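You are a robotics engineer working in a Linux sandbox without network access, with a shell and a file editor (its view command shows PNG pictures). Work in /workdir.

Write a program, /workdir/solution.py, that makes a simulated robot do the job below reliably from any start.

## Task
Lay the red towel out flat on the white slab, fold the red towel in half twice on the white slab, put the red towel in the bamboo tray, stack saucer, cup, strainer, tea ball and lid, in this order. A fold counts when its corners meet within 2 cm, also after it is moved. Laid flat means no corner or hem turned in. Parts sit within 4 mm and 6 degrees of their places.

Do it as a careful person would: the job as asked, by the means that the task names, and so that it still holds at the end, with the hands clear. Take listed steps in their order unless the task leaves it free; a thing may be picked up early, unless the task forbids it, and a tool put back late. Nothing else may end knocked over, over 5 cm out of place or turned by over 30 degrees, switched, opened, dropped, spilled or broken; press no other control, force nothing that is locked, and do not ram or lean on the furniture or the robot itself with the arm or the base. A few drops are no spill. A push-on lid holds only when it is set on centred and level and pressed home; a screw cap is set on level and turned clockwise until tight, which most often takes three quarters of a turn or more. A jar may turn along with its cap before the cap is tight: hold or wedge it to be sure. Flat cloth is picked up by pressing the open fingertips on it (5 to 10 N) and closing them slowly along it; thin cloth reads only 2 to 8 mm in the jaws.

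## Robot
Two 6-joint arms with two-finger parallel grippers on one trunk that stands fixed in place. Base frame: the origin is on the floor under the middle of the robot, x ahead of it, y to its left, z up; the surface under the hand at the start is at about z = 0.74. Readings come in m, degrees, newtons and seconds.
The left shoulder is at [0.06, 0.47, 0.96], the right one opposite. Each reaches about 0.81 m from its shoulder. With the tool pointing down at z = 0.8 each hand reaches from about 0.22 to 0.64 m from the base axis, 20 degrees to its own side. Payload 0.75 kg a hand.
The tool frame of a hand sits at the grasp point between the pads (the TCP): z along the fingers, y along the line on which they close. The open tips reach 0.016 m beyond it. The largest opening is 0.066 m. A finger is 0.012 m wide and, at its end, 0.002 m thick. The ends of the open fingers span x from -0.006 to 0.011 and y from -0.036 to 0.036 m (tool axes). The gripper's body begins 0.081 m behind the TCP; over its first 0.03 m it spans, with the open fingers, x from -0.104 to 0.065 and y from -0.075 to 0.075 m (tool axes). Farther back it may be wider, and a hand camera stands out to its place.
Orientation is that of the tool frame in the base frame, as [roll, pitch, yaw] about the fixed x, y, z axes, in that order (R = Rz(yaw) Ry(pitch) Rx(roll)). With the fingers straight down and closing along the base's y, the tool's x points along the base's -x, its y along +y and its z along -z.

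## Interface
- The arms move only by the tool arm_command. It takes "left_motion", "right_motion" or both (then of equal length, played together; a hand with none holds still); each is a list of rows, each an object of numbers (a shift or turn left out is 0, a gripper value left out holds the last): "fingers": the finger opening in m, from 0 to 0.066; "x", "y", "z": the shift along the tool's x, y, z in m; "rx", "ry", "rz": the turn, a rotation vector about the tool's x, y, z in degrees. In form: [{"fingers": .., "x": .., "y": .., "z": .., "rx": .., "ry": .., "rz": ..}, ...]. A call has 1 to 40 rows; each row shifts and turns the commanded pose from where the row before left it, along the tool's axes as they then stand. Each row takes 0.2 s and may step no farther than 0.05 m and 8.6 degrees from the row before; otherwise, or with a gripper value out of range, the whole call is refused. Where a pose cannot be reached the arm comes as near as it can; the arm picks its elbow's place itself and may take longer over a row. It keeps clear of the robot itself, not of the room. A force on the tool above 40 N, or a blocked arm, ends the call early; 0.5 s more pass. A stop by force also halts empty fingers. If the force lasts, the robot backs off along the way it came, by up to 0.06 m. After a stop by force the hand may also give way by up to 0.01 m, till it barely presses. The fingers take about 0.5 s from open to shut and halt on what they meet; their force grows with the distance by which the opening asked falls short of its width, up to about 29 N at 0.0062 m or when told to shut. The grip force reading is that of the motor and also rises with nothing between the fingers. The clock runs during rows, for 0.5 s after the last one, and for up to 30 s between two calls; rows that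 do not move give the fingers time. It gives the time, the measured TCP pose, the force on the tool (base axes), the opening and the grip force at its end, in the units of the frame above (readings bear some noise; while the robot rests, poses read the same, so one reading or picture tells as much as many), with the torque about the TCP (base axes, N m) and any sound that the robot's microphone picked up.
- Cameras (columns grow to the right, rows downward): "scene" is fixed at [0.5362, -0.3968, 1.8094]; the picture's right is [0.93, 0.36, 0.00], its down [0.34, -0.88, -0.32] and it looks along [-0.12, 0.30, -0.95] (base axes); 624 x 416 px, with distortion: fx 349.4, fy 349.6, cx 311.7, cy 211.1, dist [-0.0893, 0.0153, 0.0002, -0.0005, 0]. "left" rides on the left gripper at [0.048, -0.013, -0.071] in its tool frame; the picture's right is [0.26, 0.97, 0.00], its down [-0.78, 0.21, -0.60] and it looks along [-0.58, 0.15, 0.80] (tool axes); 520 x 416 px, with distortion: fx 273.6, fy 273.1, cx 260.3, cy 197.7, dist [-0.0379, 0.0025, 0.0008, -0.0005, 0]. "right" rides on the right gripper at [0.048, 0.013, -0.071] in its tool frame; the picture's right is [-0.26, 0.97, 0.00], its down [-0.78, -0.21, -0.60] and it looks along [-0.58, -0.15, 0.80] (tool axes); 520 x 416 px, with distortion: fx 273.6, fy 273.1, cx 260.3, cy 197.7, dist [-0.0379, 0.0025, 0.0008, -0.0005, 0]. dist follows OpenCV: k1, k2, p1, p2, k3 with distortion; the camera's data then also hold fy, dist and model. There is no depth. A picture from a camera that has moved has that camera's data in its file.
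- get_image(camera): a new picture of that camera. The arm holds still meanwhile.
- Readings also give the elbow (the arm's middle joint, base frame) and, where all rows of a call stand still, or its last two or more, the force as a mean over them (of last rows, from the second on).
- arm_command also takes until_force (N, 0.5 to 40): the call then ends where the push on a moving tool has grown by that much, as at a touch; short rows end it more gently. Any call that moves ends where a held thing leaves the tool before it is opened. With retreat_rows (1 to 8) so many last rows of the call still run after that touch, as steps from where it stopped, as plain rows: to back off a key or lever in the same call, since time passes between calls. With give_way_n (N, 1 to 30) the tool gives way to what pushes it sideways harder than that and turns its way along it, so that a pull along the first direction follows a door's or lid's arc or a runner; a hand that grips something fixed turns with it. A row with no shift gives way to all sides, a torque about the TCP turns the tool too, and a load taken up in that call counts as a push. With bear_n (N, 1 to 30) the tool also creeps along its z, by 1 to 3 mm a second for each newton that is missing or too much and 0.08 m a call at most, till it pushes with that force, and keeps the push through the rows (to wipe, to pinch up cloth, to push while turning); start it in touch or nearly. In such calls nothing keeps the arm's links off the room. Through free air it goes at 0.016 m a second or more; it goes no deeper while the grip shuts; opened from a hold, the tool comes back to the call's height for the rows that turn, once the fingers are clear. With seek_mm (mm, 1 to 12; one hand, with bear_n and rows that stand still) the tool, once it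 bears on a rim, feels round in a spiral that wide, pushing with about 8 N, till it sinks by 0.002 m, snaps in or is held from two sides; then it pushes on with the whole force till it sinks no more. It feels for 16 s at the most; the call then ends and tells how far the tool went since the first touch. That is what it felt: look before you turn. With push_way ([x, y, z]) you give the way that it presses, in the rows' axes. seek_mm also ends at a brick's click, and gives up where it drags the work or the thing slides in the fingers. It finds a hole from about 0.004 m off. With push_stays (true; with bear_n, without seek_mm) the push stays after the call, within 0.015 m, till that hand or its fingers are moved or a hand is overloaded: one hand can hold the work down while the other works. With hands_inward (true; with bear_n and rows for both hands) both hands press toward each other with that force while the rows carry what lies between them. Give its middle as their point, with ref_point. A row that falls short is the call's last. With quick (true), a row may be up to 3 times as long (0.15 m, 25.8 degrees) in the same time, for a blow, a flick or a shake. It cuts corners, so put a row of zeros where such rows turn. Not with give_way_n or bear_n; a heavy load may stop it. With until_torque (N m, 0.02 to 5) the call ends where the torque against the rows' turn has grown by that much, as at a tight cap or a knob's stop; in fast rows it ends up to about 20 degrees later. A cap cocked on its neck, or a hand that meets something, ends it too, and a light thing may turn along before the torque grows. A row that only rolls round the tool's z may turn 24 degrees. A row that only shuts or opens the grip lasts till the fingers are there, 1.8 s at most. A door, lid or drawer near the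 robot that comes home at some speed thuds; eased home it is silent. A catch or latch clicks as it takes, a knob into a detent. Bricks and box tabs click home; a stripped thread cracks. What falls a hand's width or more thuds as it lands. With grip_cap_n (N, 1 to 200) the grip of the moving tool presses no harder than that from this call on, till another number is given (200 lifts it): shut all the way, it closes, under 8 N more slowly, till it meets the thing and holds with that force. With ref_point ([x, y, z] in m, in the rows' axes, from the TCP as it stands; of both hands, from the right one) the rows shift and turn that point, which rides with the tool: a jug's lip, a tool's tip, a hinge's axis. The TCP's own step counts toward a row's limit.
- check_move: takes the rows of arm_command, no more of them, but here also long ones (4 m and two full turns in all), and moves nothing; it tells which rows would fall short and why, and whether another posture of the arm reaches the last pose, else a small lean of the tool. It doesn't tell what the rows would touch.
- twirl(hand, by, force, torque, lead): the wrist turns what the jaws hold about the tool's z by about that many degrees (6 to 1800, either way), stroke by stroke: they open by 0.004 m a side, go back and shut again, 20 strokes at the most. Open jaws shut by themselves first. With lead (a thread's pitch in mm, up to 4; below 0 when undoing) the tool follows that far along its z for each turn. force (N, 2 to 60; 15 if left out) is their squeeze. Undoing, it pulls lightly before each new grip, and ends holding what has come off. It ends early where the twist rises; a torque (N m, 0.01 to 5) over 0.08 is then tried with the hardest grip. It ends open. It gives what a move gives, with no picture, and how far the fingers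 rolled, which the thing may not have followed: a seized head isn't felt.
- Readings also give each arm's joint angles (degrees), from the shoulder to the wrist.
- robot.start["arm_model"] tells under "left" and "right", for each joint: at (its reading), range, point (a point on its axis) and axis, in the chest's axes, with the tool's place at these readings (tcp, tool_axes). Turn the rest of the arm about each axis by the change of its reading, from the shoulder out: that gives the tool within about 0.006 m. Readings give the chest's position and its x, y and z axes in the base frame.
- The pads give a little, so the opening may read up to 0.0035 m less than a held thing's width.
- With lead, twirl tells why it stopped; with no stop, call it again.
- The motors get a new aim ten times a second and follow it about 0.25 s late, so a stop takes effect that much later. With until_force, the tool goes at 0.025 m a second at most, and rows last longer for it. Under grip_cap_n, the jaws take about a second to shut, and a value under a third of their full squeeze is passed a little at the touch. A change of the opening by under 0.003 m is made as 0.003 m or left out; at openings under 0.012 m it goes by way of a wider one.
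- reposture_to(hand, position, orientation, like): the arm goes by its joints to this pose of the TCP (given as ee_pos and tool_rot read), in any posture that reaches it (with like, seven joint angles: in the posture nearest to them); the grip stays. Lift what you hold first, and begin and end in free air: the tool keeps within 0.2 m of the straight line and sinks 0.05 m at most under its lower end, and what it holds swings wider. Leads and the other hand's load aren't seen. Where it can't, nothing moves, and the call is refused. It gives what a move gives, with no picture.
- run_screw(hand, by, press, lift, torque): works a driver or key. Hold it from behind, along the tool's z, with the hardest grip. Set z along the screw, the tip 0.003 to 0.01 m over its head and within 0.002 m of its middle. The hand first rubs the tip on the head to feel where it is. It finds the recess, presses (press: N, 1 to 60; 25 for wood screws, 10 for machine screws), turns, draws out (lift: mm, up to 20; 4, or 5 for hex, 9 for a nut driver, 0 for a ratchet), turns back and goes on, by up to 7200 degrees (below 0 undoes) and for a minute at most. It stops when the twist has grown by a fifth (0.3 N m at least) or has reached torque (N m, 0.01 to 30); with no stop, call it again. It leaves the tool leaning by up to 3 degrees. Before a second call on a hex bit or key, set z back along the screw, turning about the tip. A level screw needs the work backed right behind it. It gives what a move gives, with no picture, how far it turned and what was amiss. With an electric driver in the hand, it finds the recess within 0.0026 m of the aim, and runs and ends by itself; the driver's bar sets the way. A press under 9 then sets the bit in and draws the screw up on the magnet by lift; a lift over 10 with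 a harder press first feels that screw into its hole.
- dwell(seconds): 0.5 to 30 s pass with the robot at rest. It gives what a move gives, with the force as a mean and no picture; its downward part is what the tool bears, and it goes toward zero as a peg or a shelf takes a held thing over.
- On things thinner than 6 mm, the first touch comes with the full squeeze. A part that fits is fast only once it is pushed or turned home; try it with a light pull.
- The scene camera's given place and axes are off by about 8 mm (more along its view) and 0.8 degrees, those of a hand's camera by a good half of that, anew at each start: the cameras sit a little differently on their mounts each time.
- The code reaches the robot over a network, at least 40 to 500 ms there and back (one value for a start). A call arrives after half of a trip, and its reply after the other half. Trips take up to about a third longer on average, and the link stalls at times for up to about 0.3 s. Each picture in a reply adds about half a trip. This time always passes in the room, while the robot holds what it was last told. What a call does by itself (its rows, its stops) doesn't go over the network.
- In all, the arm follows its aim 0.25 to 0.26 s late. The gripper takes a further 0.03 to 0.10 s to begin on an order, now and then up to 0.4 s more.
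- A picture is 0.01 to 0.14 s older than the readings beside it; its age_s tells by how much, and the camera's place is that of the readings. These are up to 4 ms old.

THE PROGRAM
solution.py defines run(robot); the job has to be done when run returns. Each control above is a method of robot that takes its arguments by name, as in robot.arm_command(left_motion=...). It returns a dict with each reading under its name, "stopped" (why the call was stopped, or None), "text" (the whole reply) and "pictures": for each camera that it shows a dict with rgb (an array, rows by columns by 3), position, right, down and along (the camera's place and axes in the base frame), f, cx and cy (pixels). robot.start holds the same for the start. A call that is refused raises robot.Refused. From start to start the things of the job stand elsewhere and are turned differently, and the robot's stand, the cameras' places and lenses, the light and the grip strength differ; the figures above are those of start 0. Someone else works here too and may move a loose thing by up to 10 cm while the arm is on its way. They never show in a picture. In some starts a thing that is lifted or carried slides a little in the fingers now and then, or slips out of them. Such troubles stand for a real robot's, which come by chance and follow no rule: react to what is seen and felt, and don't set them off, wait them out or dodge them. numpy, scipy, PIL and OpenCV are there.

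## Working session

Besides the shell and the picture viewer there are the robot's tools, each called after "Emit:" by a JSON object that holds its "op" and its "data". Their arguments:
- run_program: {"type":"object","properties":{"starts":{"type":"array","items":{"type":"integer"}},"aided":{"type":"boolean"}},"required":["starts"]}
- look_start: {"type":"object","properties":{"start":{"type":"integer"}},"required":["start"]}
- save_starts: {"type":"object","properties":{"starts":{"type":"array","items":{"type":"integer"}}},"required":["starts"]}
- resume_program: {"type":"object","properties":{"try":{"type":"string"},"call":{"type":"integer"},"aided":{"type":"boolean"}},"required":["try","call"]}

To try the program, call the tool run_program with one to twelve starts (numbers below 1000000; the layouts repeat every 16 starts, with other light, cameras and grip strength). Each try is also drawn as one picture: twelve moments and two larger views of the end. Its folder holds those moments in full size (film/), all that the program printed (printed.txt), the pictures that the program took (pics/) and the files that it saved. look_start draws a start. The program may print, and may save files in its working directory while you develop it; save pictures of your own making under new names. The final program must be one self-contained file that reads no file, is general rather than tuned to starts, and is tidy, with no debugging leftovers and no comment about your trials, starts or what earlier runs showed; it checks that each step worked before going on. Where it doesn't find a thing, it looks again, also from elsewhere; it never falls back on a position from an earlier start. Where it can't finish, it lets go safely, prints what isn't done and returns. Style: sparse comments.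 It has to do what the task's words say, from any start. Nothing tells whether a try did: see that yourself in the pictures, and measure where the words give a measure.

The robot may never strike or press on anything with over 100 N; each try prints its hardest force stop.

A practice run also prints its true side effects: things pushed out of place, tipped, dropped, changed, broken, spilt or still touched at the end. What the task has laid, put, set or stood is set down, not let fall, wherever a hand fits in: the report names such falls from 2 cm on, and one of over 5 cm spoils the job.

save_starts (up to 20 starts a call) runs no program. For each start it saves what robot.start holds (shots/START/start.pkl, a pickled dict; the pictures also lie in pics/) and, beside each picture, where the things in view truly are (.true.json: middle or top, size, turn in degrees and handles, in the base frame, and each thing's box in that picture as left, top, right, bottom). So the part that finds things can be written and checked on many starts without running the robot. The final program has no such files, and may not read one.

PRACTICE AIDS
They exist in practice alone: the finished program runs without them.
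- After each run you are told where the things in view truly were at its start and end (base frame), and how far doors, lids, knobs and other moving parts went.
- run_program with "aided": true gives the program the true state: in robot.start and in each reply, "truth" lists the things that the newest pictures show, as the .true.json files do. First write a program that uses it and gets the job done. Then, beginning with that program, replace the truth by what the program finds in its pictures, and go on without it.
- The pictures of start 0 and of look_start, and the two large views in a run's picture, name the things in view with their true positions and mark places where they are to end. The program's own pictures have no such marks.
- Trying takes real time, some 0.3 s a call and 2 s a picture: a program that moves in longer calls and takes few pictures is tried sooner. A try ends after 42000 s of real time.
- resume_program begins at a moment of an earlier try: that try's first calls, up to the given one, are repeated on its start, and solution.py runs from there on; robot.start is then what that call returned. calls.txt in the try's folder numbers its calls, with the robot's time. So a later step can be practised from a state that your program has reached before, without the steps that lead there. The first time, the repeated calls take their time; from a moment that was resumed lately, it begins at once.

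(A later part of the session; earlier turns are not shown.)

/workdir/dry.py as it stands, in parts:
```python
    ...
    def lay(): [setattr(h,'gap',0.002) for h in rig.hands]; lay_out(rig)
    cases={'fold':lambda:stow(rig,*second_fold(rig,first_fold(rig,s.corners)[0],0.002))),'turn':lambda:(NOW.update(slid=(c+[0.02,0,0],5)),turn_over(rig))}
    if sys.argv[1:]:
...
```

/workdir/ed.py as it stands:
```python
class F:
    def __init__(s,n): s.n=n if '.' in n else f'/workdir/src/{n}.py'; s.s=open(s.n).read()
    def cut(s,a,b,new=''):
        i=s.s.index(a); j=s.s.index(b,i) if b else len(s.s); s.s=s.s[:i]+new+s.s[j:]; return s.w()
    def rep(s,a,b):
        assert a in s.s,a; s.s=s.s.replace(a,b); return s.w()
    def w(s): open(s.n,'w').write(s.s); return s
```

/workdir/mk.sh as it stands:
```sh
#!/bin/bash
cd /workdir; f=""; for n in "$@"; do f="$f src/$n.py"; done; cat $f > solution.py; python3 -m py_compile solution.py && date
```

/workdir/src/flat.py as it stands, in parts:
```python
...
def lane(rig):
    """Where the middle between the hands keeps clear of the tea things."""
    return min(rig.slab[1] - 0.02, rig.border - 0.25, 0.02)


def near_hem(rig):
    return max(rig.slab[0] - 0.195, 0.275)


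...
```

```bash
cd /workdir && cat src/base.py
```

```text
from functools import cached_property, partial

import numpy as np
import cv2
from scipy import ndimage, optimize
from scipy.spatial.transform import Rotation as Rot

TIP = np.array([0.003, 0.0, 0.016])     # middle of the fingertips, tool axes
UPPER, FORE, WRIST = np.array([0.0595, 0.0, 0.3]), 0.3, 0.2
LOW = np.radians([-170, -100, 24, -170, 16, -172])
HIGH = np.radians([170, 68, 174, 170, 123, 172])
BAND = np.radians([0.12, 0.7, 0.4, 0.25, 0.22, 0.15])      # how far friction holds a joint behind its order
STIFF = np.array([45.0, 160, 140, 12, 35, 12])              # N m a radian
BODY_BALLS = [(x, y, -0.089, 0.017) for x in (-0.014, 0.014) for y in (-0.06, -0.03, 0, 0.03, 0.06)] + \
             [(-0.085, 0, -0.115, 0.031), (-0.045, 0, -0.125, 0.02), (0, 0, -0.125, 0.032), (0, 0, -0.16, 0.032)]
FINGER_BALLS = [(0.003, 0.001, 0.011, 0.006), (0.002, 0.005, -0.004, 0.011), (0.001, 0.008, -0.027, 0.018), (0, 0.008, -0.055, 0.027)]
SHUT_FINGERS = np.array([(x, s * y, z) for s in (-1, 1) for xs, y, z in (((-2, 9), 4, 16), ((-12, 14), 17, -14), ((-28, 26), 42, -45)) for x in xs]) / 1000
OPEN = 0.066
SLAB = (0.4, 0.5)
UP = np.array([0.0, 0.0, 1.0])


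class Trouble(Exception):
    pass


class Slip(Exception):
    pass


# ---------------------------------------------------------------- geometry

def unit(v):
    v = np.asarray(v, float)
    return v / max(np.linalg.norm(v), 1e-9)


def dist(a, b):
    return float(np.linalg.norm(np.asarray(a)[:2] - np.asarray(b)[:2]))


def heading(v):
    return np.degrees(np.arctan2(v[1], v[0]))


def direction(deg):
    return np.array([np.cos(np.radians(deg)), np.sin(np.radians(deg)), 0.0])


def wrap(angle, period=360.0):
    return (angle + period / 2) % period - period / 2


def at(p, z):
    return np.array([p[0], p[1], z], float)


def about_y(a):
    c, s = np.cos(a), np.sin(a)
    return np.array([[c, 0, s], [0, 1, 0], [-s, 0, c]])


def about_z(a):
    c, s = np.cos(a), np.sin(a)
    return np.array([[c, -s, 0], [s, c, 0], [0, 0, 1]])


def turned(vector):
    return cv2.Rodrigues(np.array(vector, float))[0]


def turn_between(Ra, Rb):
    return Rot.from_matrix(Ra.T @ Rb).as_rotvec()


def tool(yaw, tilt=0.0, spin=0.0):
    """Fingers down, leaning by tilt toward the heading yaw and closing across it, then spun about their own axis."""
    return about_z(np.radians(yaw)) @ about_y(np.radians(180 - tilt)) @ about_z(np.radians(spin))


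# ---------------------------------------------------------------- arms

class Hand:
    """Poses are those of the fingertips' middle; joint vectors are in radians, without the offsets the motors don't see."""

    def __init__(self, name, start):
        self.name, self.side = name, 1.0 if name == 'left' else -1.0
        self.shoulder = np.array(start['chest position'], float) + start['arm_model'][name]['point'][1]
        self.offset, self.shift = np.zeros(6), np.zeros(3)
        self.mount = self.load = None
        self.read(start)
        self.order = self.aim = self.slack = self.q

    def links(self, q):
        upper = about_z(q[0]) @ about_y(q[1])
        fore = upper @ about_y(q[2])
        R = fore @ about_z(q[3]) @ about_y(q[4]) @ about_z(q[5])
        elbow = self.shoulder + self.shift + upper @ UPPER
        wrist = elbow + FORE * fore[:, 2]
        return elbow, wrist, wrist + WRIST * R[:, 2], R

    def forward(self, q):
        _, _, tcp, R = self.links(q)
        return tcp + R @ TIP, R

    def inverse(self, tip, R, near):
        w = tip - R @ TIP - WRIST * R[:, 2] - self.shoulder - self.shift
        upper, crook = np.linalg.norm(UPPER), np.arctan2(UPPER[0], UPPER[2])
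        bend = np.arccos(np.clip((w @ w - upper ** 2 - FORE ** 2) / (2 * upper * FORE), -1, 1))
        rise = np.arctan2(np.hypot(w[0], w[1]), w[2]) - np.arctan2(FORE * np.sin(bend), upper + FORE * np.cos(bend))
        arm = [np.arctan2(w[1], w[0]), rise - crook, bend + crook]
        M = (about_z(arm[0]) @ about_y(arm[1] + arm[2])).T @ R
        a, b, c = np.arctan2(M[1, 2], M[0, 2]), np.arccos(np.clip(M[2, 2], -1, 1)), np.arctan2(M[2, 1], -M[2, 0])
        return near + wrap(np.array(arm + [a, b, c]) - near, 2 * np.pi)

    def read(self, reply):
        n, s = self.name, -self.side
        j = reply[n + '_joint angles']
        R = Rot.from_euler('xyz', reply[n + '_tool_rot'], degrees=True).as_matrix()
        rough = np.radians([s * j[0], j[1], j[3], s * j[4], j[5], s * j[6]])
        fine = self.inverse(reply[n + '_ee_pos'] + self.shift + R @ TIP, R, rough)
        self.q = fine if np.abs(fine - rough).max() < 0.01 else rough
        self.gap, self.grip, self.force = reply[n + '_finger_gap'], reply[n + '_grip_force'], np.array(reply[n + '_ft_force'], float)

    def order_for(self, aim, gain=1.0):
        """The order that brings the joints to aim: friction holds each a dead band behind its order, at slack."""
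        change = aim - self.slack
        moves = np.abs(change) > 0.15 * BAND
        self.slack = np.where(moves, self.slack + change, self.slack)
        self.order = np.where(moves, self.slack + np.sign(change) * BAND - (1 - gain) * change, self.order)
        self.aim = aim
        return self.order

    def row(self, a, b):
        (_, _, p, R), (_, _, p2, R2) = self.links(a), self.links(b)
        return [*map(float, R.T @ (p2 - p)), *map(float, np.degrees(turn_between(R, R2)))]

    def pushing(self, q, force):
        """The aim at which the soft joints push with this force where the fingertips are held up at q."""
        tip = self.forward(q)[0]
        return q + np.array([(self.forward(q + 1e-4 * e)[0] - tip) @ force for e in np.eye(6)]) / 1e-4 / STIFF

    @property
    def pose(self):
        return self.forward(self.q + self.offset)

    @property
    def tip(self):
        return self.pose[0]

    @property
    def goal(self):
        return self.forward(self.aim + self.offset)

    def bearing(self, p):
        return heading(np.asarray(p)[:2] - self.shoulder[:2])

    def reaches(self, tip, R, spare=0.0):
        q = self.inverse(np.asarray(tip, float), R, np.array([0, 0, 1, 0, 1.0, 0]))
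        return bool(np.all(q > LOW + np.radians(spare)) and np.all(q < HIGH - np.radians(spare)))

    def tilt_for(self, tip, yaw, wish=0.0):
        """The tilt nearest to wish with which tip is reached with ease, or None."""
        tilts = sorted(np.arange(-45.0, 80.0), key=lambda t: abs(t - wish))
        return next((t for t in tilts if self.reaches(tip, tool(yaw, t), 4)), None)

    def lean(self, tip, yaw=None, wish=0.0):
        yaw = self.bearing(tip) if yaw is None else yaw
        tilt = self.tilt_for(tip, yaw, wish)
        if tilt is None:
            raise Trouble(f'the {self.name} hand does not reach {np.round(tip, 2)}')
        return tool(yaw, tilt)

    def ease(self, tip, R, spare=4.0):
        """R, leant toward or away from the shoulder by as little as the reach needs."""
        axis = np.cross(direction(self.bearing(tip)), UP)
        for tilt in sorted(np.radians(np.arange(-60.0, 80.0, 2)), key=abs):
            if self.reaches(tip, turned(tilt * axis) @ R, spare):
                return turned(tilt * axis) @ R
        raise Trouble(f'the {self.name} hand does not reach {np.round(tip, 2)}')

    def balls(self, tip, R, gap=OPEN):
        """Centres and radii of balls that fill the hand and the forearm."""
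        fingers = [(x, s * (gap / 2 + y), z, r) for s in (-1, 1) for x, y, z, r in FINGER_BALLS]
        own = np.array(BODY_BALLS + fingers + [(0.05, -0.013 * self.side, -0.073, 0.017)])
        elbow, wrist, tcp, _ = self.links(self.inverse(np.asarray(tip, float), R, np.array([0, 0, 1, 0, 1.0, 0])))
        return np.r_[tcp + own[:, :3] @ R.T, np.linspace(wrist, elbow, 7)], np.r_[own[:, 3], [0.035] * 7]


def space(a, b):
    """Least distance between two sets of balls."""
    return float((np.linalg.norm(a[0][:, None] - b[0], axis=2) - a[1][:, None] - b[1]).min())


class Rig:
    def __init__(self, robot):
        self.robot = robot
        self.left, self.right = Hand('left', robot.start), Hand('right', robot.start)
        self.hands = (self.left, self.right)
        self.last = robot.start
        self.table = 0.74
        self.scene = self.slab = self.slab_yaw = self.border = None
        self.white = {}

    def spacing(self, steps):
        states = {h: steps.get(h, (h.q, None)) for h in self.hands}
        return space(*(h.balls(*h.forward(q + h.offset), opening or h.gap) for h, (q, opening) in states.items()))

    def send(self, tracks, free=True, gain=1.0, **options):
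        """tracks: hand -> [(joints, opening)], one a row. True if all rows were played."""
        rows, longest = {h: [] for h in tracks}, np.array([0.045, 7.8]) * (3.28 if options.get('quick') else 1)
        if min(self.spacing(dict(zip(tracks, steps))) for steps in zip(*tracks.values())) < min(self.spacing({}) - 0.004, 0):
            raise Trouble('the hands would meet')
        for steps in zip(*tracks.values()):
            before = {h: h.order for h in tracks}
            moves = {h: h.order_for(aim, gain) - before[h] for h, (aim, _) in zip(tracks, steps)}
            for n in range(1, 200):
                parts = [[h.row(before[h] + moves[h] * k / n, before[h] + moves[h] * (k + 1) / n) for k in range(n)] for h in tracks]
                if np.all(np.linalg.norm(np.reshape(parts, (-1, 2, 3)), axis=2) < longest):
                    break
            for h, own, (_, opening) in zip(tracks, parts, steps):
                grip = {} if opening is None else {'fingers': float(np.clip(opening, 0, OPEN))}
                rows[h] += [dict(zip(('x', 'y', 'z', 'rx', 'ry', 'rz'), row), **grip) for row in own]
        played = True
        for k in range(0, len(rows[h]), 40):
            if played:
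                self.last = self.robot.arm_command(**{h.name + '_motion': r[k:k + 40] for h, r in rows.items()}, **options)
                played = not (self.last['stopped'] or 'short by' in self.last['text'])
        for h in self.hands:
            h.read(self.last)
        for h in tracks:
            if not played:
                h.order = h.aim = h.slack = h.q
            elif free:
                h.order, h.slack = h.order + h.q - h.slack, h.q
        return played

    def go(self, goals, step=0.03, turn=6.0, rest=0, press=0.0, **options):
        """goals: hand -> (tip, rotation, opening) or a list of such; None keeps a value. The hands move together."""
        goals = {h: g if isinstance(g, list) else [g] for h, g in goals.items()}
        tracks = {h: [] for h in goals}
        now = {h: h.goal for h in goals}
        for k in range(len(next(iter(goals.values())))):
            legs, n = {}, 1
            for h, g in goals.items():
                tip, R, opening = (tuple(g[k]) + (None, None))[:3]
                tip, R = now[h][0] if tip is None else np.asarray(tip, float), now[h][1] if R is None else R
                legs[h] = (*now[h], tip, turn_between(now[h][1], R), opening)
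                n = max(n, np.linalg.norm(tip - now[h][0]) / step, np.degrees(np.linalg.norm(legs[h][3])) / turn)
                now[h] = (tip, R)
            n = int(np.ceil(n - 1e-6))
            for h, (a, Ra, b, w, opening) in legs.items():
                for i in range(1, n + 1):
                    near, tip = (tracks[h][-1][0] if tracks[h] else h.aim) + h.offset, a + (b - a) * i / n
                    q = h.inverse(tip, h.ease(tip, Ra @ turned(w * i / n), 0), near)
                    tracks[h].append((q - h.offset, opening))
        if press:
            tracks, options['free'] = {h: [(h.pushing(q, -press * UP), opening) for q, opening in t] for h, t in tracks.items()}, False
        return self.send({h: t + [t[-1]] * rest for h, t in tracks.items()}, **options)

    def settle(self, hands, within=0.0015, tries=3, height=None):
        """Repeats the last aim till the fingertips are there, within that much aside and that height."""
        for _ in range(tries):
            off = [h for h in hands if dist(h.tip, h.goal[0]) > within or abs(h.tip[2] - h.goal[0][2]) > (height or within)]
            if off:
                self.send({h: [(h.aim, None)] * 2 for h in off}, gain=0.5)

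    def fingers(self, hands, opening, **options):
        """Moves only the fingers, and waits till they stand."""
        for _ in range(6):
            before = [h.gap for h in hands]
            self.last = self.robot.arm_command(**{h.name + '_motion': [{'fingers': float(opening)}] for h in hands}, **options)
            for h in self.hands:
                h.read(self.last)
            if all(abs(h.gap - gap) < 0.0004 or abs(h.gap - opening) < 0.001 for h, gap in zip(hands, before)):
                break

    def picture(self, camera):
        return self.robot.get_image(camera=camera)['pictures'][camera]

    def look(self, hand=None):
        return self.place(View(self.picture(hand.name if hand else 'scene'), hand))

    def place(self, view):
        hand = view.hand
        if self.scene is None:
            return view
        view.white = self.white[hand]
        view.clear = np.ones(view.rgb.shape[:2], np.uint8)
        if hand:
            _, _, tcp, R = hand.links(hand.q + hand.offset)
            view.p, view.R = tcp + R @ hand.mount[0], R @ hand.mount[1]
            if hand.gap > 0.02:
                view.clear[hand.fingers] = 0
            else:
                cv2.fillConvexPoly(view.clear, cv2.convexHull(view.pixels(tcp + SHUT_FINGERS @ R.T).astype(np.int32)), 0)
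        else:
            view.p, view.R = self.scene
        return view
```

```bash
cd /workdir && sed -i 's/\[0\],0.002))),/[0],0.002)),/' dry.py && timeout 500 python3 dry.py 2>&1 | cut -c1-260 | head -70
```

```text
== 0.448 -0.02 0.24
lay 18 lay 18 lay 25 lay 16 lay 20 lay 19   turn lay/fling draw(rig, [poses(*point) for point in np.lin                 apart 110 joint 12.1 stand 3 low 39 tilt 36
  turn release/move if self.rig.go({h: [(*self.poses(*point[:3])              apart 110 joint 15.3 stand -17 low 42 tilt 36
== 0.448 0.03 0.145
lay 19 lay 21 lay 24 lay 16 lay 23 lay 20   turn lay/fling draw(rig, [poses(*point) for point in np.lin                 apart 115 joint 9.0 stand 2 low 38 tilt 36
  turn release/move if self.rig.go({h: [(*self.poses(*point[:3])              apart 115 joint 14.0 stand -17 low 42 tilt 36
== 0.448 0.08 0.2
lay 17 lay 17 lay 25 lay 16 lay 18 lay 18   turn lay/fling draw(rig, [poses(*point) for point in np.lin                 apart 117 joint 13.8 stand 2 low 38 tilt 36
  turn release/move if self.rig.go({h: [(*self.poses(*point[:3])              apart 117 joint 15.8 stand -17 low 42 tilt 36
== 0.498 -0.07 0.23
lay 19 lay 23 lay 24 lay 16 lay 26 lay 21   turn release/move if self.rig.go({h: [(*self.poses(*point[:3])              apart 150 joint 5.9 stand 5 low 36 tilt 39
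== 0.498 0.08 0.24
lay 17 lay 17 lay 25 lay 16 lay 20 lay 19   turn release/move if self.rig.go({h: [(*self.poses(*point[:3])              apart 164 joint 3.3 stand 5 low 33 tilt 41
```

```bash
cd /workdir && timeout 560 python3 dry.py 1 2>&1 | cut -c1-260 | head -70
```

```text
== 0.448 -0.02 0.24
take 21 take 16 take 21 take 16 lay_ 26 lay_ 20 == 0.448 0.03 0.145
take 22 take 17 take 22 take 17 lay_ 26 lay_ 21 == 0.448 0.08 0.2
take 21 take 16 take 21 take 16 lay_ 26 lay_ 20 == 0.498 -0.07 0.23
take 24 take 19 take 24 take 19 lay_ 27 lay_ 22 == 0.498 0.08 0.24
take 22 take 18 take 22 take 18 lay_ 24 lay_ 21 
```

```bash
cd /workdir && python3 - <<'E'
from ed import F
f=F('flat')
f.rep("ridge.lay([near_hem(rig) + 0.04, lane(rig)], 180.0","ridge.lay([0.345, lane(rig)], 180.0")
E
timeout 500 python3 dry.py 2>&1 | cut -c1-260 | head -70; cat sum.py; cat f1.py; cat f2.sh
```

```text
== 0.448 -0.02 0.24
lay 18 lay 18 lay 25 lay 16 lay 26 lay 21   turn release/move if self.rig.go({h: [(*self.poses(*point[:3])              apart 110 joint 13.5 stand 7 low 42 tilt 36
== 0.448 0.03 0.145
lay 19 lay 21 lay 24 lay 16 lay 29 lay 23   turn release/move if self.rig.go({h: [(*self.poses(*point[:3])              apart 115 joint 12.1 stand 7 low 42 tilt 36
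== 0.448 0.08 0.2
lay 17 lay 17 lay 25 lay 16 lay 22 lay 20   turn release/move if self.rig.go({h: [(*self.poses(*point[:3])              apart 117 joint 14.1 stand 6 low 42 tilt 36
== 0.498 -0.07 0.23
lay 19 lay 23 lay 24 lay 16 lay 27 lay 21   turn release/move if self.rig.go({h: [(*self.poses(*point[:3])              apart 150 joint 5.8 stand 7 low 36 tilt 39
== 0.498 0.08 0.24
lay 17 lay 17 lay 25 lay 16 lay 21 lay 19   turn release/move if self.rig.go({h: [(*self.poses(*point[:3])              apart 164 joint 3.1 stand 7 low 33 tilt 41
import sys,re,glob
r=sys.argv[1]; ds=[f'runs/{r}_start{s}' for s in sys.argv[2:]] or sorted(glob.glob(f'runs/{r}_start*'),key=lambda d:int(d.split('start')[1]))
for d in ds:
    o=[]
    for l in open(d+'/mine.txt'):
        l=l.rstrip(); m=lambda p:re.search(p,l)
        if x:=m(r'^   end \[.*T (c\d \d+)'): pass
        elif x:=m(r'hangs (\S+) (?:T )?(\S+)'): o.append('H'+x[1][2:4])
        elif x:=m(r'taut (\S+)(.*)'): o.append('taut%s(%s)'%(x[1][2:],','.join(a+':'+b for a,b in re.findall(r'c(\d) (\d+)',x[2]))))
        elif x:=m(r'pinch.*gap (\S+)'):
            if not 0.0007<float(x[1])<0.016: o.append('miss')
        elif x:=m(r'\[smooth #(\d+).*open (\S+)'): o.append('%.0f'%(float(x[2])*100))
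        elif x:=m(r'HEM (\d)'): o.append('S'+x[1])
        elif x:=m(r'^   angles (\[.*?\])'): o.append('A('+','.join('%d:%.0f'%(k,a) for k,a in enumerate(eval(x[1])) if a>108)+')')
        elif m(r'^   iron'): o.append('I')
        elif x:=m(r'^(FOLD) t=(\d+) pairs (\d+) (\d+) cross (\d+) (\d+) all (\d+)'): o.append('FOLD(%s)'%' '.join(v for v in x.groups()[2:7] if int(v)<300))
        elif x:=m(r'^FAILED (.*?) \[(.*)\] (\d+)'): o.append('<X %s%s %s>\n  '%(x[1].replace('Slip()',''),'/'.join(w.split()[0].strip("'") for w in x[2].split(', ')),x[3]))
        elif m(r'^(FLAT|FAILED|TROUBLE|RESULT|TEA|CHECK)|TURN|SLIP|^!!'): o.append('<'+re.sub(r"np.float64|array|'|Slip\(\) ",'',l.strip())[:(8 if 'SLIP' in l else 90)]+'>')
    print('==',d.split('start')[1],' '.join(o))
import glob,sys,re,numpy as np
for pat in sys.argv[1:]:
  for f in sorted(glob.glob(f'runs/{pat}_start*/mine.txt')):
    cur=None
    for l in open(f):
        m=re.match(r'(flat|pinched|hang|touch|FOLD) t=(\d+).*?(\[\[.*?\]\])(?: hands (\[.*?\]) (\[.*?\]) (\S+) (\S+))?',l)
        if not m: continue
        c=np.array(eval(m[3]))
        if m[1]=='flat': cur={}; near=list(np.argsort(-c[:,0])[:2])
        if cur is None: continue
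        cur[m[1]]=(c,np.mean([eval(m[4]),eval(m[5])],0) if m[4] else 0,m[6],m[7])
        if m[1]=='FOLD' and 'hang' in cur:
            for k in near:
                o=3-k; H=cur['hang']
                print(f[5:-9],m[2],'flat',cur['flat'][0][k],'z far',cur['flat'][0][o][2],'| hang',(H[0][k]-H[1])[[0,2]].astype(int),(H[0][o]-H[1])[[0,2]].astype(int),'dy',abs(H[0][o][1])-abs(H[0][k][1]),'| touch',cur['touch'][0][k]-cur['touch'][0][o] if 'touch' in cur else '','| end %.0f'%np.linalg.norm(c[k]-c[o]),H[2],H[3])
            cur=None
for r in "$@"; do grep -v "sheet\|\[job\|\[second\|\[folded\|tray\|^touch\|^freed\|^before\|^half\|^shut\|^rim\|^down\|FAILED" runs/${r}_start*/mine.txt | sed 's/hands \[[^]]*\]//' | cut -c1-200; done
```

```bash
cd /workdir && python3 - <<'E'
from ed import F
f=F('flat')
f.rep("ridge.lay([0.345, lane(rig)], 180.0","ridge.lay([0.348, lane(rig)], 180.0")
f.rep("""            if np.any((angles > BLUNT) & (vain >= patience)[:4]):
                break
""","""            if any(angles[k] > BLUNT and vain[k] + (k == last) >= patience[k] for k in range(4)):
                break
""")
E
./mk.sh base cam calib cloth dev towel ridge flat tray fold main e54; cat dog.txt
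```

```text
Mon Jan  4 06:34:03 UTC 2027
4200
```

Emit:
{"op": "run_program", "data": {"starts": [0,1,2,3,4,5,6,7,8,9,10,11], "aided": true}}

```text
start 0: the program crashed; ended at 462 s after 247 calls; force stops 0; side effects: towel tray was pushed out of place; picture: runs/160_start0/film.png
truly, at the start (base frame, m): red towel middle [0.526, 0.111, 0.76], its own corners [[0.582, 0.207, 0.742], [0.473, 0.121, 0.741], [0.503, -0.007, 0.741], [0.597, 0.148, 0.744]], 25% lying open; white slab top [0.448, -0.02, 0.74], turned -90.0 degrees; towel tray top [0.464, -0.36, 0.746], turned -104.0 degrees; green saucer middle [0.318, 0.258, 0.757], turned -25.0 degrees; green tea cup middle [0.421, 0.372, 0.783], turned -90.0 degrees; tea strainer middle [0.634, 0.316, 0.761], turned 72.0 degrees; pressed tea ball middle [0.535, 0.277, 0.762], turned -91.0 degrees; green cup lid middle [0.309, 0.372, 0.766], turned 86.0 degrees; tea board middle [0.423, 0.325, 0.747], turned -90.0 degrees
truly, at the end (base frame, m): red towel middle [0.402, -0.066, 0.742], its own corners [[0.462, 0.134, 0.741], [0.462, -0.258, 0.742], [0.462, -0.262, 0.741], [0.471, 0.127, 0.741]], 52% lying open; white slab top [0.448, -0.02, 0.74], turned -90.0 degrees; towel tray top [0.351, -0.518, 0.746], turned 175.0 degrees; green saucer middle [0.318, 0.258, 0.757], turned -25.0 degrees; green tea cup middle [0.421, 0.372, 0.783], turned -90.0 degrees; tea strainer middle [0.634, 0.316, 0.761], turned 72.0 degrees; pressed tea ball middle [0.535, 0.277, 0.762], turned -91.0 degrees; green cup lid middle [0.309, 0.372, 0.766], turned 86.0 degrees; bamboo tray middle [0.351, -0.518, 0.751], turned 175.0 degrees; tea board middle [0.423, 0.325, 0.747], turned -90.0 degrees
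Traceback (most recent call last):
  File "solution.py", line 775, in run
    try: job(rig)
         ~~~^^^^^
  File "solution.py", line 1619, in job
    put_towel_away(rig)
    ~~~~~~~~~~~~~~^^^^^
  File "solution.py", line 1609, in put_towel_away
    return stow(rig, *second_fold(rig, first_fold(rig, corners)))
                      ~~~~~~~~~~~^^^^^^^^^^^^^^^^^^^^^^^^^^^^^^^
TypeError: second_fold() missing 1 required positional argument: 'pleat'

start 1: the program crashed; ended at 286 s after 174 calls; force stops 0; side effects: towel tray was pushed out of place; picture: runs/160_start1/film.png
truly, at the start (base frame, m): red towel middle [0.51, 0.071, 0.762], its own corners [[0.546, 0.179, 0.742], [0.462, 0.063, 0.741], [0.536, -0.044, 0.741], [0.604, 0.169, 0.741]], 24% lying open; white slab top [0.448, -0.02, 0.74], turned -90.0 degrees; towel tray top [0.408, -0.339, 0.746], turned -89.0 degrees; green saucer middle [0.306, 0.364, 0.757], turned -4.0 degrees; green tea cup middle [0.402, 0.37, 0.783], turned -92.0 degrees; tea strainer middle [0.427, 0.254, 0.771], turned -108.0 degrees; pressed tea ball middle [0.512, 0.271, 0.762], turned -94.0 degrees; green cup lid middle [0.548, 0.386, 0.766], turned 112.0 degrees; tea board middle [0.402, 0.323, 0.747], turned -92.0 degrees; bamboo tray middle [0.408, -0.339, 0.751], turned -89.0 degrees
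truly, at the end (base frame, m): red towel middle [0.418, -0.046, 0.741], its own corners [[0.487, 0.15, 0.743], [0.478, -0.245, 0.747], [0.477, -0.244, 0.743], [0.488, 0.15, 0.741]], 51% lying open; white slab top [0.448, -0.02, 0.74], turned -90.0 degrees; green saucer middle [0.306, 0.364, 0.757], turned -4.0 degrees; green tea cup middle [0.402, 0.37, 0.783], turned -92.0 degrees; tea strainer middle [0.427, 0.254, 0.771], turned -108.0 degrees; pressed tea ball middle [0.512, 0.271, 0.762], turned -94.0 degrees; green cup lid middle [0.548, 0.386, 0.766], turned 112.0 degrees; bamboo tray middle [0.357, -0.524, 0.751], turned 175.0 degrees; tea board middle [0.402, 0.323, 0.747], turned -92.0 degrees
Traceback (most recent call last):
  File "solution.py", line 775, in run
    try: job(rig)
         ~~~^^^^^
  File "solution.py", line 1619, in job
    put_towel_away(rig)
    ~~~~~~~~~~~~~~^^^^^
  File "solution.py", line 1609, in put_towel_away
    return stow(rig, *second_fold(rig, first_fold(rig, corners)))
                      ~~~~~~~~~~~^^^^^^^^^^^^^^^^^^^^^^^^^^^^^^^
TypeError: second_fold() missing 1 required positional argument: 'pleat'

start 2: the program ran to its end; ended at 384 s after 234 calls; force stops 0; side effects: towel tray was pushed out of place; picture: runs/160_start2/film.png
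truly, at the start (base frame, m): red towel middle [0.595, 0.174, 0.762], its own corners [[0.614, 0.284, 0.742], [0.545, 0.157, 0.741], [0.584, 0.044, 0.741], [0.68, 0.236, 0.741]], 23% lying open; white slab top [0.448, 0.03, 0.74], turned -90.0 degrees; towel tray top [0.466, -0.365, 0.746], turned -78.0 degrees; green saucer middle [0.314, 0.348, 0.757], turned -168.0 degrees; green tea cup middle [0.676, 0.348, 0.773], turned 108.0 degrees; tea strainer middle [0.435, 0.305, 0.771], turned 163.0 degrees; pressed tea ball middle [0.535, 0.327, 0.762], turned -91.0 degrees; green cup lid middle [0.483, 0.446, 0.766], turned 3.0 degrees; tea board middle [0.423, 0.375, 0.747], turned -90.0 degrees; bamboo tray middle [0.466, -0.365, 0.751], turned -78.0 degrees
truly, at the end (base frame, m): red towel middle [0.346, -0.013, 0.745], its own corners [[0.293, 0.191, 0.747], [0.306, -0.162, 0.742], [0.408, -0.102, 0.763], [0.461, 0.146, 0.741]], 63% lying open; white slab top [0.448, 0.03, 0.74], turned -90.0 degrees; towel tray top [0.37, -0.517, 0.746], turned 178.0 degrees; green saucer middle [0.314, 0.348, 0.757], turned -168.0 degrees; green tea cup middle [0.676, 0.348, 0.773], turned 108.0 degrees; tea strainer middle [0.435, 0.305, 0.771], turned 163.0 degrees; pressed tea ball middle [0.535, 0.327, 0.762], turned -91.0 degrees; green cup lid middle [0.483, 0.446, 0.766], turned 3.0 degrees; bamboo tray middle [0.37, -0.517, 0.751], turned 178.0 degrees; tea board middle [0.423, 0.375, 0.747], turned -90.0 degrees
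TROUBLE the towel did not come out neatly folded

start 3: the program crashed; ended at 481 s after 263 calls; force stops 0; side effects: towel tray was pushed out of place; picture: runs/160_start3/film.png
truly, at the start (base frame, m): red towel middle [0.507, 0.099, 0.762], its own corners [[0.529, 0.206, 0.741], [0.463, 0.086, 0.741], [0.537, -0.018, 0.741], [0.594, 0.161, 0.741]], 22% lying open; white slab top [0.448, -0.02, 0.74], turned -90.0 degrees; towel tray top [0.44, -0.411, 0.746], turned -95.0 degrees; green saucer middle [0.344, 0.3, 0.757], turned -163.0 degrees; green tea cup middle [0.472, 0.354, 0.783], turned -87.0 degrees; tea strainer middle [0.499, 0.272, 0.771], turned 15.0 degrees; pressed tea ball middle [0.59, 0.265, 0.762], turned -89.0 degrees; green cup lid middle [0.71, 0.282, 0.756], turned -15.0 degrees; tea board middle [0.476, 0.307, 0.747], turned -87.0 degrees
truly, at the end (base frame, m): red towel middle [0.406, -0.033, 0.742], its own corners [[0.474, 0.161, 0.742], [0.467, -0.23, 0.742], [0.465, -0.228, 0.741], [0.473, 0.164, 0.741]], 51% lying open; white slab top [0.448, -0.02, 0.74], turned -90.0 degrees; green saucer middle [0.344, 0.3, 0.757], turned -163.0 degrees; green tea cup middle [0.472, 0.354, 0.783], turned -87.0 degrees; tea strainer middle [0.499, 0.272, 0.771], turned 15.0 degrees; pressed tea ball middle [0.59, 0.265, 0.762], turned -89.0 degrees; green cup lid middle [0.71, 0.282, 0.756], turned -15.0 degrees; bamboo tray middle [0.362, -0.516, 0.751], turned 176.0 degrees; tea board middle [0.476, 0.307, 0.747], turned -87.0 degrees
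Traceback (most recent call last):
  File "solution.py", line 775, in run
    try: job(rig)
         ~~~^^^^^
  File "solution.py", line 1619, in job
    put_towel_away(rig)
    ~~~~~~~~~~~~~~^^^^^
  File "solution.py", line 1609, in put_towel_away
    return stow(rig, *second_fold(rig, first_fold(rig, corners)))
                      ~~~~~~~~~~~^^^^^^^^^^^^^^^^^^^^^^^^^^^^^^^
TypeError: second_fold() missing 1 required positional argument: 'pleat'

start 4: the program ran to its end; ended at 357 s after 199 calls; force stops 0; side effects: towel tray was pushed out of place; picture: runs/160_start4/film.png
truly, at the start (base frame, m): red towel middle [0.569, 0.129, 0.764], its own corners [[0.626, 0.22, 0.741], [0.52, 0.125, 0.741], [0.514, 0.022, 0.741], [0.688, 0.154, 0.741]], 22% lying open; white slab top [0.448, 0.03, 0.74], turned -90.0 degrees; towel tray top [0.437, -0.258, 0.746], turned -76.0 degrees; green saucer middle [0.302, 0.361, 0.757], turned 94.0 degrees; green tea cup middle [0.408, 0.405, 0.783], turned -88.0 degrees; tea strainer middle [0.439, 0.311, 0.771], turned -88.0 degrees; pressed tea ball middle [0.526, 0.315, 0.762], turned -89.0 degrees; green cup lid middle [0.678, 0.369, 0.756], turned -109.0 degrees; tea board middle [0.412, 0.358, 0.747], turned -88.0 degrees; bamboo tray middle [0.437, -0.258, 0.751], turned -76.0 degrees
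truly, at the end (base frame, m): red towel middle [0.326, 0.044, 0.747], its own corners [[0.313, -0.174, 0.741], [0.323, 0.178, 0.752], [0.371, 0.267, 0.746], [0.446, -0.1, 0.741]], 48% lying open; white slab top [0.448, 0.03, 0.74], turned -90.0 degrees; towel tray top [0.364, -0.517, 0.746], turned 176.0 degrees; green saucer middle [0.302, 0.361, 0.757], turned 94.0 degrees; green tea cup middle [0.408, 0.405, 0.783], turned -88.0 degrees; tea strainer middle [0.439, 0.311, 0.771], turned -88.0 degrees; pressed tea ball middle [0.526, 0.315, 0.762], turned -89.0 degrees; green cup lid middle [0.678, 0.369, 0.756], turned -109.0 degrees; bamboo tray middle [0.364, -0.517, 0.751], turned 176.0 degrees; tea board middle [0.412, 0.358, 0.747], turned -88.0 degrees
TROUBLE the towel did not come out neatly folded

start 5: the program crashed; ended at 448 s after 222 calls; force stops 0; side effects: towel tray was pushed out of place; picture: runs/160_start5/film.png
truly, at the start (base frame, m): red towel middle [0.585, 0.047, 0.761], its own corners [[0.565, 0.155, 0.741], [0.541, 0.019, 0.742], [0.63, -0.052, 0.741], [0.652, 0.103, 0.741]], 20% lying open; white slab top [0.498, -0.02, 0.74], turned -90.0 degrees; towel tray top [0.433, -0.326, 0.746], turned -94.0 degrees; green saucer middle [0.365, 0.244, 0.757], turned 48.0 degrees; green tea cup middle [0.52, 0.365, 0.783], turned -104.0 degrees; tea strainer middle [0.504, 0.241, 0.771], turned 36.0 degrees; pressed tea ball middle [0.596, 0.276, 0.762], turned -91.0 degrees; green cup lid middle [0.645, 0.346, 0.763], turned -104.0 degrees; tea board middle [0.484, 0.323, 0.747], turned -90.0 degrees; bamboo tray middle [0.433, -0.326, 0.751], turned -94.0 degrees
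truly, at the end (base frame, m): red towel middle [0.407, -0.047, 0.742], its own corners [[0.468, 0.149, 0.741], [0.473, -0.244, 0.741], [0.471, -0.243, 0.743], [0.472, 0.145, 0.742]], 54% lying open; white slab top [0.498, -0.02, 0.74], turned -90.0 degrees; green saucer middle [0.365, 0.244, 0.757], turned 48.0 degrees; green tea cup middle [0.52, 0.365, 0.783], turned -104.0 degrees; tea strainer middle [0.504, 0.241, 0.771], turned 36.0 degrees; pressed tea ball middle [0.596, 0.276, 0.762], turned -91.0 degrees; green cup lid middle [0.645, 0.346, 0.763], turned -104.0 degrees; bamboo tray middle [0.403, -0.517, 0.751], turned 175.0 degrees; tea board middle [0.484, 0.323, 0.747], turned -90.0 degrees
Traceback (most recent call last):
  File "solution.py", line 775, in run
    try: job(rig)
         ~~~^^^^^
  File "solution.py", line 1619, in job
    put_towel_away(rig)
    ~~~~~~~~~~~~~~^^^^^
  File "solution.py", line 1609, in put_towel_away
    return stow(rig, *second_fold(rig, first_fold(rig, corners)))
                      ~~~~~~~~~~~^^^^^^^^^^^^^^^^^^^^^^^^^^^^^^^
TypeError: second_fold() missing 1 required positional argument: 'pleat'

start 6: the program crashed; ended at 573 s after 265 calls; force stops 0; side effects: towel tray was pushed out of place; picture: runs/160_start6/film.png
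truly, at the start (base frame, m): red towel middle [0.565, 0.076, 0.762], its own corners [[0.61, 0.183, 0.741], [0.508, 0.082, 0.742], [0.561, -0.024, 0.741], [0.677, 0.101, 0.749]], 19% lying open; white slab top [0.498, -0.02, 0.74], turned -90.0 degrees; towel tray top [0.459, -0.415, 0.746], turned -82.0 degrees; green saucer middle [0.325, 0.243, 0.757], turned 113.0 degrees; green tea cup middle [0.451, 0.369, 0.783], turned -90.0 degrees; tea strainer middle [0.469, 0.25, 0.771], turned -160.0 degrees; pressed tea ball middle [0.565, 0.274, 0.762], turned -92.0 degrees; green cup lid middle [0.586, 0.392, 0.766], turned -164.0 degrees; tea board middle [0.453, 0.322, 0.747], turned -90.0 degrees
truly, at the end (base frame, m): red towel middle [0.408, -0.038, 0.742], its own corners [[0.469, 0.161, 0.742], [0.473, -0.234, 0.741], [0.475, -0.236, 0.745], [0.469, 0.155, 0.746]], 53% lying open; white slab top [0.498, -0.02, 0.74], turned -90.0 degrees; towel tray top [0.398, -0.519, 0.746], turned 176.0 degrees; green saucer middle [0.325, 0.243, 0.757], turned 113.0 degrees; green tea cup middle [0.451, 0.369, 0.783], turned -90.0 degrees; tea strainer middle [0.469, 0.25, 0.771], turned -160.0 degrees; pressed tea ball middle [0.565, 0.274, 0.762], turned -92.0 degrees; green cup lid middle [0.586, 0.392, 0.766], turned -164.0 degrees; bamboo tray middle [0.398, -0.519, 0.751], turned 176.0 degrees; tea board middle [0.453, 0.322, 0.747], turned -90.0 degrees
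Traceback (most recent call last):
  File "solution.py", line 775, in run
    try: job(rig)
         ~~~^^^^^
  File "solution.py", line 1619, in job
    put_towel_away(rig)
    ~~~~~~~~~~~~~~^^^^^
  File "solution.py", line 1609, in put_towel_away
    return stow(rig, *second_fold(rig, first_fold(rig, corners)))
                      ~~~~~~~~~~~^^^^^^^^^^^^^^^^^^^^^^^^^^^^^^^
TypeError: second_fold() missing 1 required positional argument: 'pleat'

start 7: the program crashed; ended at 387 s after 217 calls; force stops 0; side effects: towel tray was pushed out of place; picture: runs/160_start7/film.png
truly, at the start (base frame, m): red towel middle [0.567, 0.102, 0.761], its own corners [[0.609, 0.216, 0.742], [0.519, 0.11, 0.741], [0.555, -0.01, 0.741], [0.668, 0.121, 0.741]], 25% lying open; white slab top [0.448, 0.03, 0.74], turned -90.0 degrees; towel tray top [0.386, -0.348, 0.746], turned -88.0 degrees; green saucer middle [0.681, 0.282, 0.747], turned -93.0 degrees; green tea cup middle [0.311, 0.442, 0.783], turned 166.0 degrees; tea strainer middle [0.433, 0.316, 0.771], turned 85.0 degrees; pressed tea ball middle [0.51, 0.318, 0.762], turned -92.0 degrees; green cup lid middle [0.565, 0.407, 0.762], turned -7.0 degrees; tea board middle [0.399, 0.367, 0.747], turned -91.0 degrees; bamboo tray middle [0.386, -0.348, 0.751], turned -88.0 degrees
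truly, at the end (base frame, m): red towel middle [0.408, 0.007, 0.742], its own corners [[0.471, 0.2, 0.741], [0.473, -0.189, 0.744], [0.475, -0.188, 0.745], [0.469, 0.2, 0.747]], 50% lying open; white slab top [0.448, 0.03, 0.74], turned -90.0 degrees; towel tray top [0.361, -0.519, 0.746], turned 177.0 degrees; green saucer middle [0.681, 0.282, 0.747], turned -93.0 degrees; green tea cup middle [0.311, 0.442, 0.783], turned 166.0 degrees; tea strainer middle [0.433, 0.316, 0.771], turned 85.0 degrees; pressed tea ball middle [0.51, 0.318, 0.762], turned -92.0 degrees; green cup lid middle [0.565, 0.407, 0.762], turned -7.0 degrees; bamboo tray middle [0.361, -0.519, 0.751], turned 177.0 degrees; tea board middle [0.399, 0.367, 0.747], turned -91.0 degrees
Traceback (most recent call last):
  File "solution.py", line 775, in run
    try: job(rig)
         ~~~^^^^^
  File "solution.py", line 1619, in job
    put_towel_away(rig)
    ~~~~~~~~~~~~~~^^^^^
  File "solution.py", line 1609, in put_towel_away
    return stow(rig, *second_fold(rig, first_fold(rig, corners)))
                      ~~~~~~~~~~~^^^^^^^^^^^^^^^^^^^^^^^^^^^^^^^
TypeError: second_fold() missing 1 required positional argument: 'pleat'

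start 8: the program crashed; ended at 722 s after 365 calls; force stops 0; side effects: towel tray was pushed out of place; picture: runs/160_start8/film.png
truly, at the start (base frame, m): red towel middle [0.578, 0.054, 0.761], its own corners [[0.61, 0.162, 0.741], [0.527, 0.043, 0.741], [0.551, -0.066, 0.741], [0.642, 0.112, 0.741]], 19% lying open; white slab top [0.498, -0.07, 0.74], turned -90.0 degrees; towel tray top [0.457, -0.425, 0.746], turned -86.0 degrees; green saucer middle [0.426, 0.22, 0.757], turned -86.0 degrees; green tea cup middle [0.51, 0.302, 0.783], turned -86.0 degrees; tea strainer middle [0.544, 0.209, 0.771], turned -86.0 degrees; pressed tea ball middle [0.631, 0.216, 0.762], turned -87.0 degrees; green cup lid middle [0.612, 0.305, 0.766], turned -86.0 degrees; tea board middle [0.515, 0.255, 0.747], turned -86.0 degrees
truly, at the end (base frame, m): red towel middle [0.402, -0.07, 0.742], its own corners [[0.466, 0.127, 0.745], [0.47, -0.258, 0.746], [0.466, -0.26, 0.746], [0.462, 0.127, 0.741]], 51% lying open; white slab top [0.498, -0.07, 0.74], turned -90.0 degrees; towel tray top [0.404, -0.545, 0.746], turned 176.0 degrees; green saucer middle [0.426, 0.22, 0.757], turned -86.0 degrees; green tea cup middle [0.51, 0.302, 0.783], turned -86.0 degrees; tea strainer middle [0.544, 0.209, 0.771], turned -86.0 degrees; pressed tea ball middle [0.631, 0.216, 0.762], turned -87.0 degrees; green cup lid middle [0.612, 0.305, 0.766], turned -86.0 degrees; bamboo tray middle [0.404, -0.545, 0.751], turned 176.0 degrees
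Traceback (most recent call last):
  File "solution.py", line 775, in run
    try: job(rig)
         ~~~^^^^^
  File "solution.py", line 1619, in job
    put_towel_away(rig)
    ~~~~~~~~~~~~~~^^^^^
  File "solution.py", line 1609, in put_towel_away
    return stow(rig, *second_fold(rig, first_fold(rig, corners)))
                      ~~~~~~~~~~~^^^^^^^^^^^^^^^^^^^^^^^^^^^^^^^
TypeError: second_fold() missing 1 required positional argument: 'pleat'

start 9: the program crashed; ended at 296 s after 178 calls; force stops 0; side effects: towel tray was pushed out of place; picture: runs/160_start9/film.png
truly, at the start (base frame, m): red towel middle [0.563, 0.052, 0.76], its own corners [[0.603, 0.163, 0.741], [0.512, 0.047, 0.741], [0.54, -0.07, 0.741], [0.663, 0.089, 0.741]], 22% lying open; white slab top [0.448, -0.02, 0.74], turned -90.0 degrees; towel tray top [0.435, -0.298, 0.746], turned -84.0 degrees; green saucer middle [0.303, 0.278, 0.757], turned -137.0 degrees; green tea cup middle [0.668, 0.216, 0.773], turned -141.0 degrees; tea strainer middle [0.464, 0.261, 0.771], turned 169.0 degrees; pressed tea ball middle [0.53, 0.27, 0.762], turned -87.0 degrees; green cup lid middle [0.551, 0.357, 0.766], turned -88.0 degrees; bamboo tray middle [0.435, -0.298, 0.751], turned -84.0 degrees
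truly, at the end (base frame, m): red towel middle [0.41, -0.035, 0.742], its own corners [[0.476, 0.163, 0.741], [0.471, -0.231, 0.741], [0.471, -0.233, 0.746], [0.471, 0.153, 0.744]], 50% lying open; white slab top [0.448, -0.02, 0.74], turned -90.0 degrees; towel tray top [0.359, -0.521, 0.746], turned 175.0 degrees; green saucer middle [0.303, 0.278, 0.757], turned -137.0 degrees; green tea cup middle [0.668, 0.216, 0.773], turned -141.0 degrees; tea strainer middle [0.464, 0.261, 0.771], turned 169.0 degrees; pressed tea ball middle [0.53, 0.27, 0.762], turned -87.0 degrees; green cup lid middle [0.551, 0.357, 0.766], turned -88.0 degrees; bamboo tray middle [0.359, -0.521, 0.751], turned 175.0 degrees; tea board middle [0.415, 0.309, 0.747], turned -86.0 degrees
Traceback (most recent call last):
  File "solution.py", line 775, in run
    try: job(rig)
         ~~~^^^^^
  File "solution.py", line 1619, in job
    put_towel_away(rig)
    ~~~~~~~~~~~~~~^^^^^
  File "solution.py", line 1609, in put_towel_away
    return stow(rig, *second_fold(rig, first_fold(rig, corners)))
                      ~~~~~~~~~~~^^^^^^^^^^^^^^^^^^^^^^^^^^^^^^^
TypeError: second_fold() missing 1 required positional argument: 'pleat'

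start 10: the program crashed; ended at 889 s after 485 calls; force stops 0; side effects: towel tray was pushed out of place; picture: runs/160_start10/film.png
truly, at the start (base frame, m): red towel middle [0.554, 0.105, 0.76], its own corners [[0.548, 0.225, 0.74], [0.489, 0.09, 0.741], [0.607, 0.009, 0.741], [0.583, 0.228, 0.741]], 27% lying open; white slab top [0.448, -0.02, 0.74], turned -90.0 degrees; towel tray top [0.421, -0.305, 0.746], turned -81.0 degrees; green saucer middle [0.315, 0.262, 0.758], turned -87.0 degrees; green tea cup middle [0.4, 0.342, 0.783], turned -87.0 degrees; tea strainer middle [0.49, 0.325, 0.772], turned -34.0 degrees; pressed tea ball middle [0.52, 0.254, 0.763], turned -97.0 degrees; green cup lid middle [0.747, 0.298, 0.756], turned -51.0 degrees; tea board middle [0.405, 0.295, 0.748], turned -87.0 degrees; bamboo tray middle [0.421, -0.305, 0.751], turned -81.0 degrees
truly, at the end (base frame, m): red towel middle [0.406, -0.067, 0.742], its own corners [[0.469, -0.257, 0.741], [0.466, 0.132, 0.741], [0.468, 0.13, 0.743], [0.472, -0.261, 0.748]], 52% lying open; white slab top [0.448, -0.02, 0.74], turned -90.0 degrees; towel tray top [0.361, -0.513, 0.746], turned 177.0 degrees; green saucer middle [0.283, 0.249, 0.757], turned -103.0 degrees; green tea cup middle [0.387, 0.304, 0.783], turned -102.0 degrees; tea strainer middle [0.47, 0.264, 0.771], turned -49.0 degrees; green cup lid middle [0.747, 0.298, 0.756], turned -51.0 degrees; bamboo tray middle [0.361, -0.513, 0.751], turned 177.0 degrees; tea board middle [0.379, 0.257, 0.747], turned -102.0 degrees
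Traceback (most recent call last):
  File "solution.py", line 775, in run
    try: job(rig)
         ~~~^^^^^
  File "solution.py", line 1619, in job
    put_towel_away(rig)
    ~~~~~~~~~~~~~~^^^^^
  File "solution.py", line 1609, in put_towel_away
    return stow(rig, *second_fold(rig, first_fold(rig, corners)))
                      ~~~~~~~~~~~^^^^^^^^^^^^^^^^^^^^^^^^^^^^^^^
TypeError: second_fold() missing 1 required positional argument: 'pleat'

start 11: the program ran to its end; ended at 431 s after 236 calls; force stops 0; side effects: towel tray was pushed out of place; picture: runs/160_start11/film.png
truly, at the start (base frame, m): red towel middle [0.598, 0.093, 0.761], its own corners [[0.636, 0.204, 0.742], [0.543, 0.086, 0.741], [0.574, -0.04, 0.741], [0.655, 0.157, 0.741]], 24% lying open; white slab top [0.498, 0.03, 0.74], turned -90.0 degrees; towel tray top [0.462, -0.335, 0.746], turned -120.0 degrees; green saucer middle [0.381, 0.341, 0.757], turned -93.0 degrees; green tea cup middle [0.542, 0.432, 0.783], turned -154.0 degrees; tea strainer middle [0.497, 0.316, 0.771], turned -93.0 degrees; pressed tea ball middle [0.584, 0.312, 0.762], turned -94.0 degrees; green cup lid middle [0.676, 0.446, 0.756], turned -137.0 degrees; tea board middle [0.474, 0.365, 0.747], turned -93.0 degrees; bamboo tray middle [0.462, -0.335, 0.751], turned -120.0 degrees
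truly, at the end (base frame, m): red towel middle [0.466, 0.019, 0.741], its own corners [[0.357, 0.234, 0.741], [0.308, -0.151, 0.76], [0.572, -0.195, 0.741], [0.612, 0.178, 0.741]], 100% lying open; white slab top [0.498, 0.03, 0.74], turned -90.0 degrees; towel tray top [0.404, -0.509, 0.746], turned 177.0 degrees; green saucer middle [0.381, 0.341, 0.757], turned -93.0 degrees; green tea cup middle [0.542, 0.432, 0.783], turned -154.0 degrees; tea strainer middle [0.497, 0.316, 0.771], turned -93.0 degrees; pressed tea ball middle [0.584, 0.312, 0.762], turned -94.0 degrees; green cup lid middle [0.676, 0.446, 0.756], turned -137.0 degrees; bamboo tray middle [0.404, -0.509, 0.751], turned 177.0 degrees; tea board middle [0.474, 0.365, 0.747], turned -93.0 degrees
TROUBLE the towel did not come out neatly folded
```

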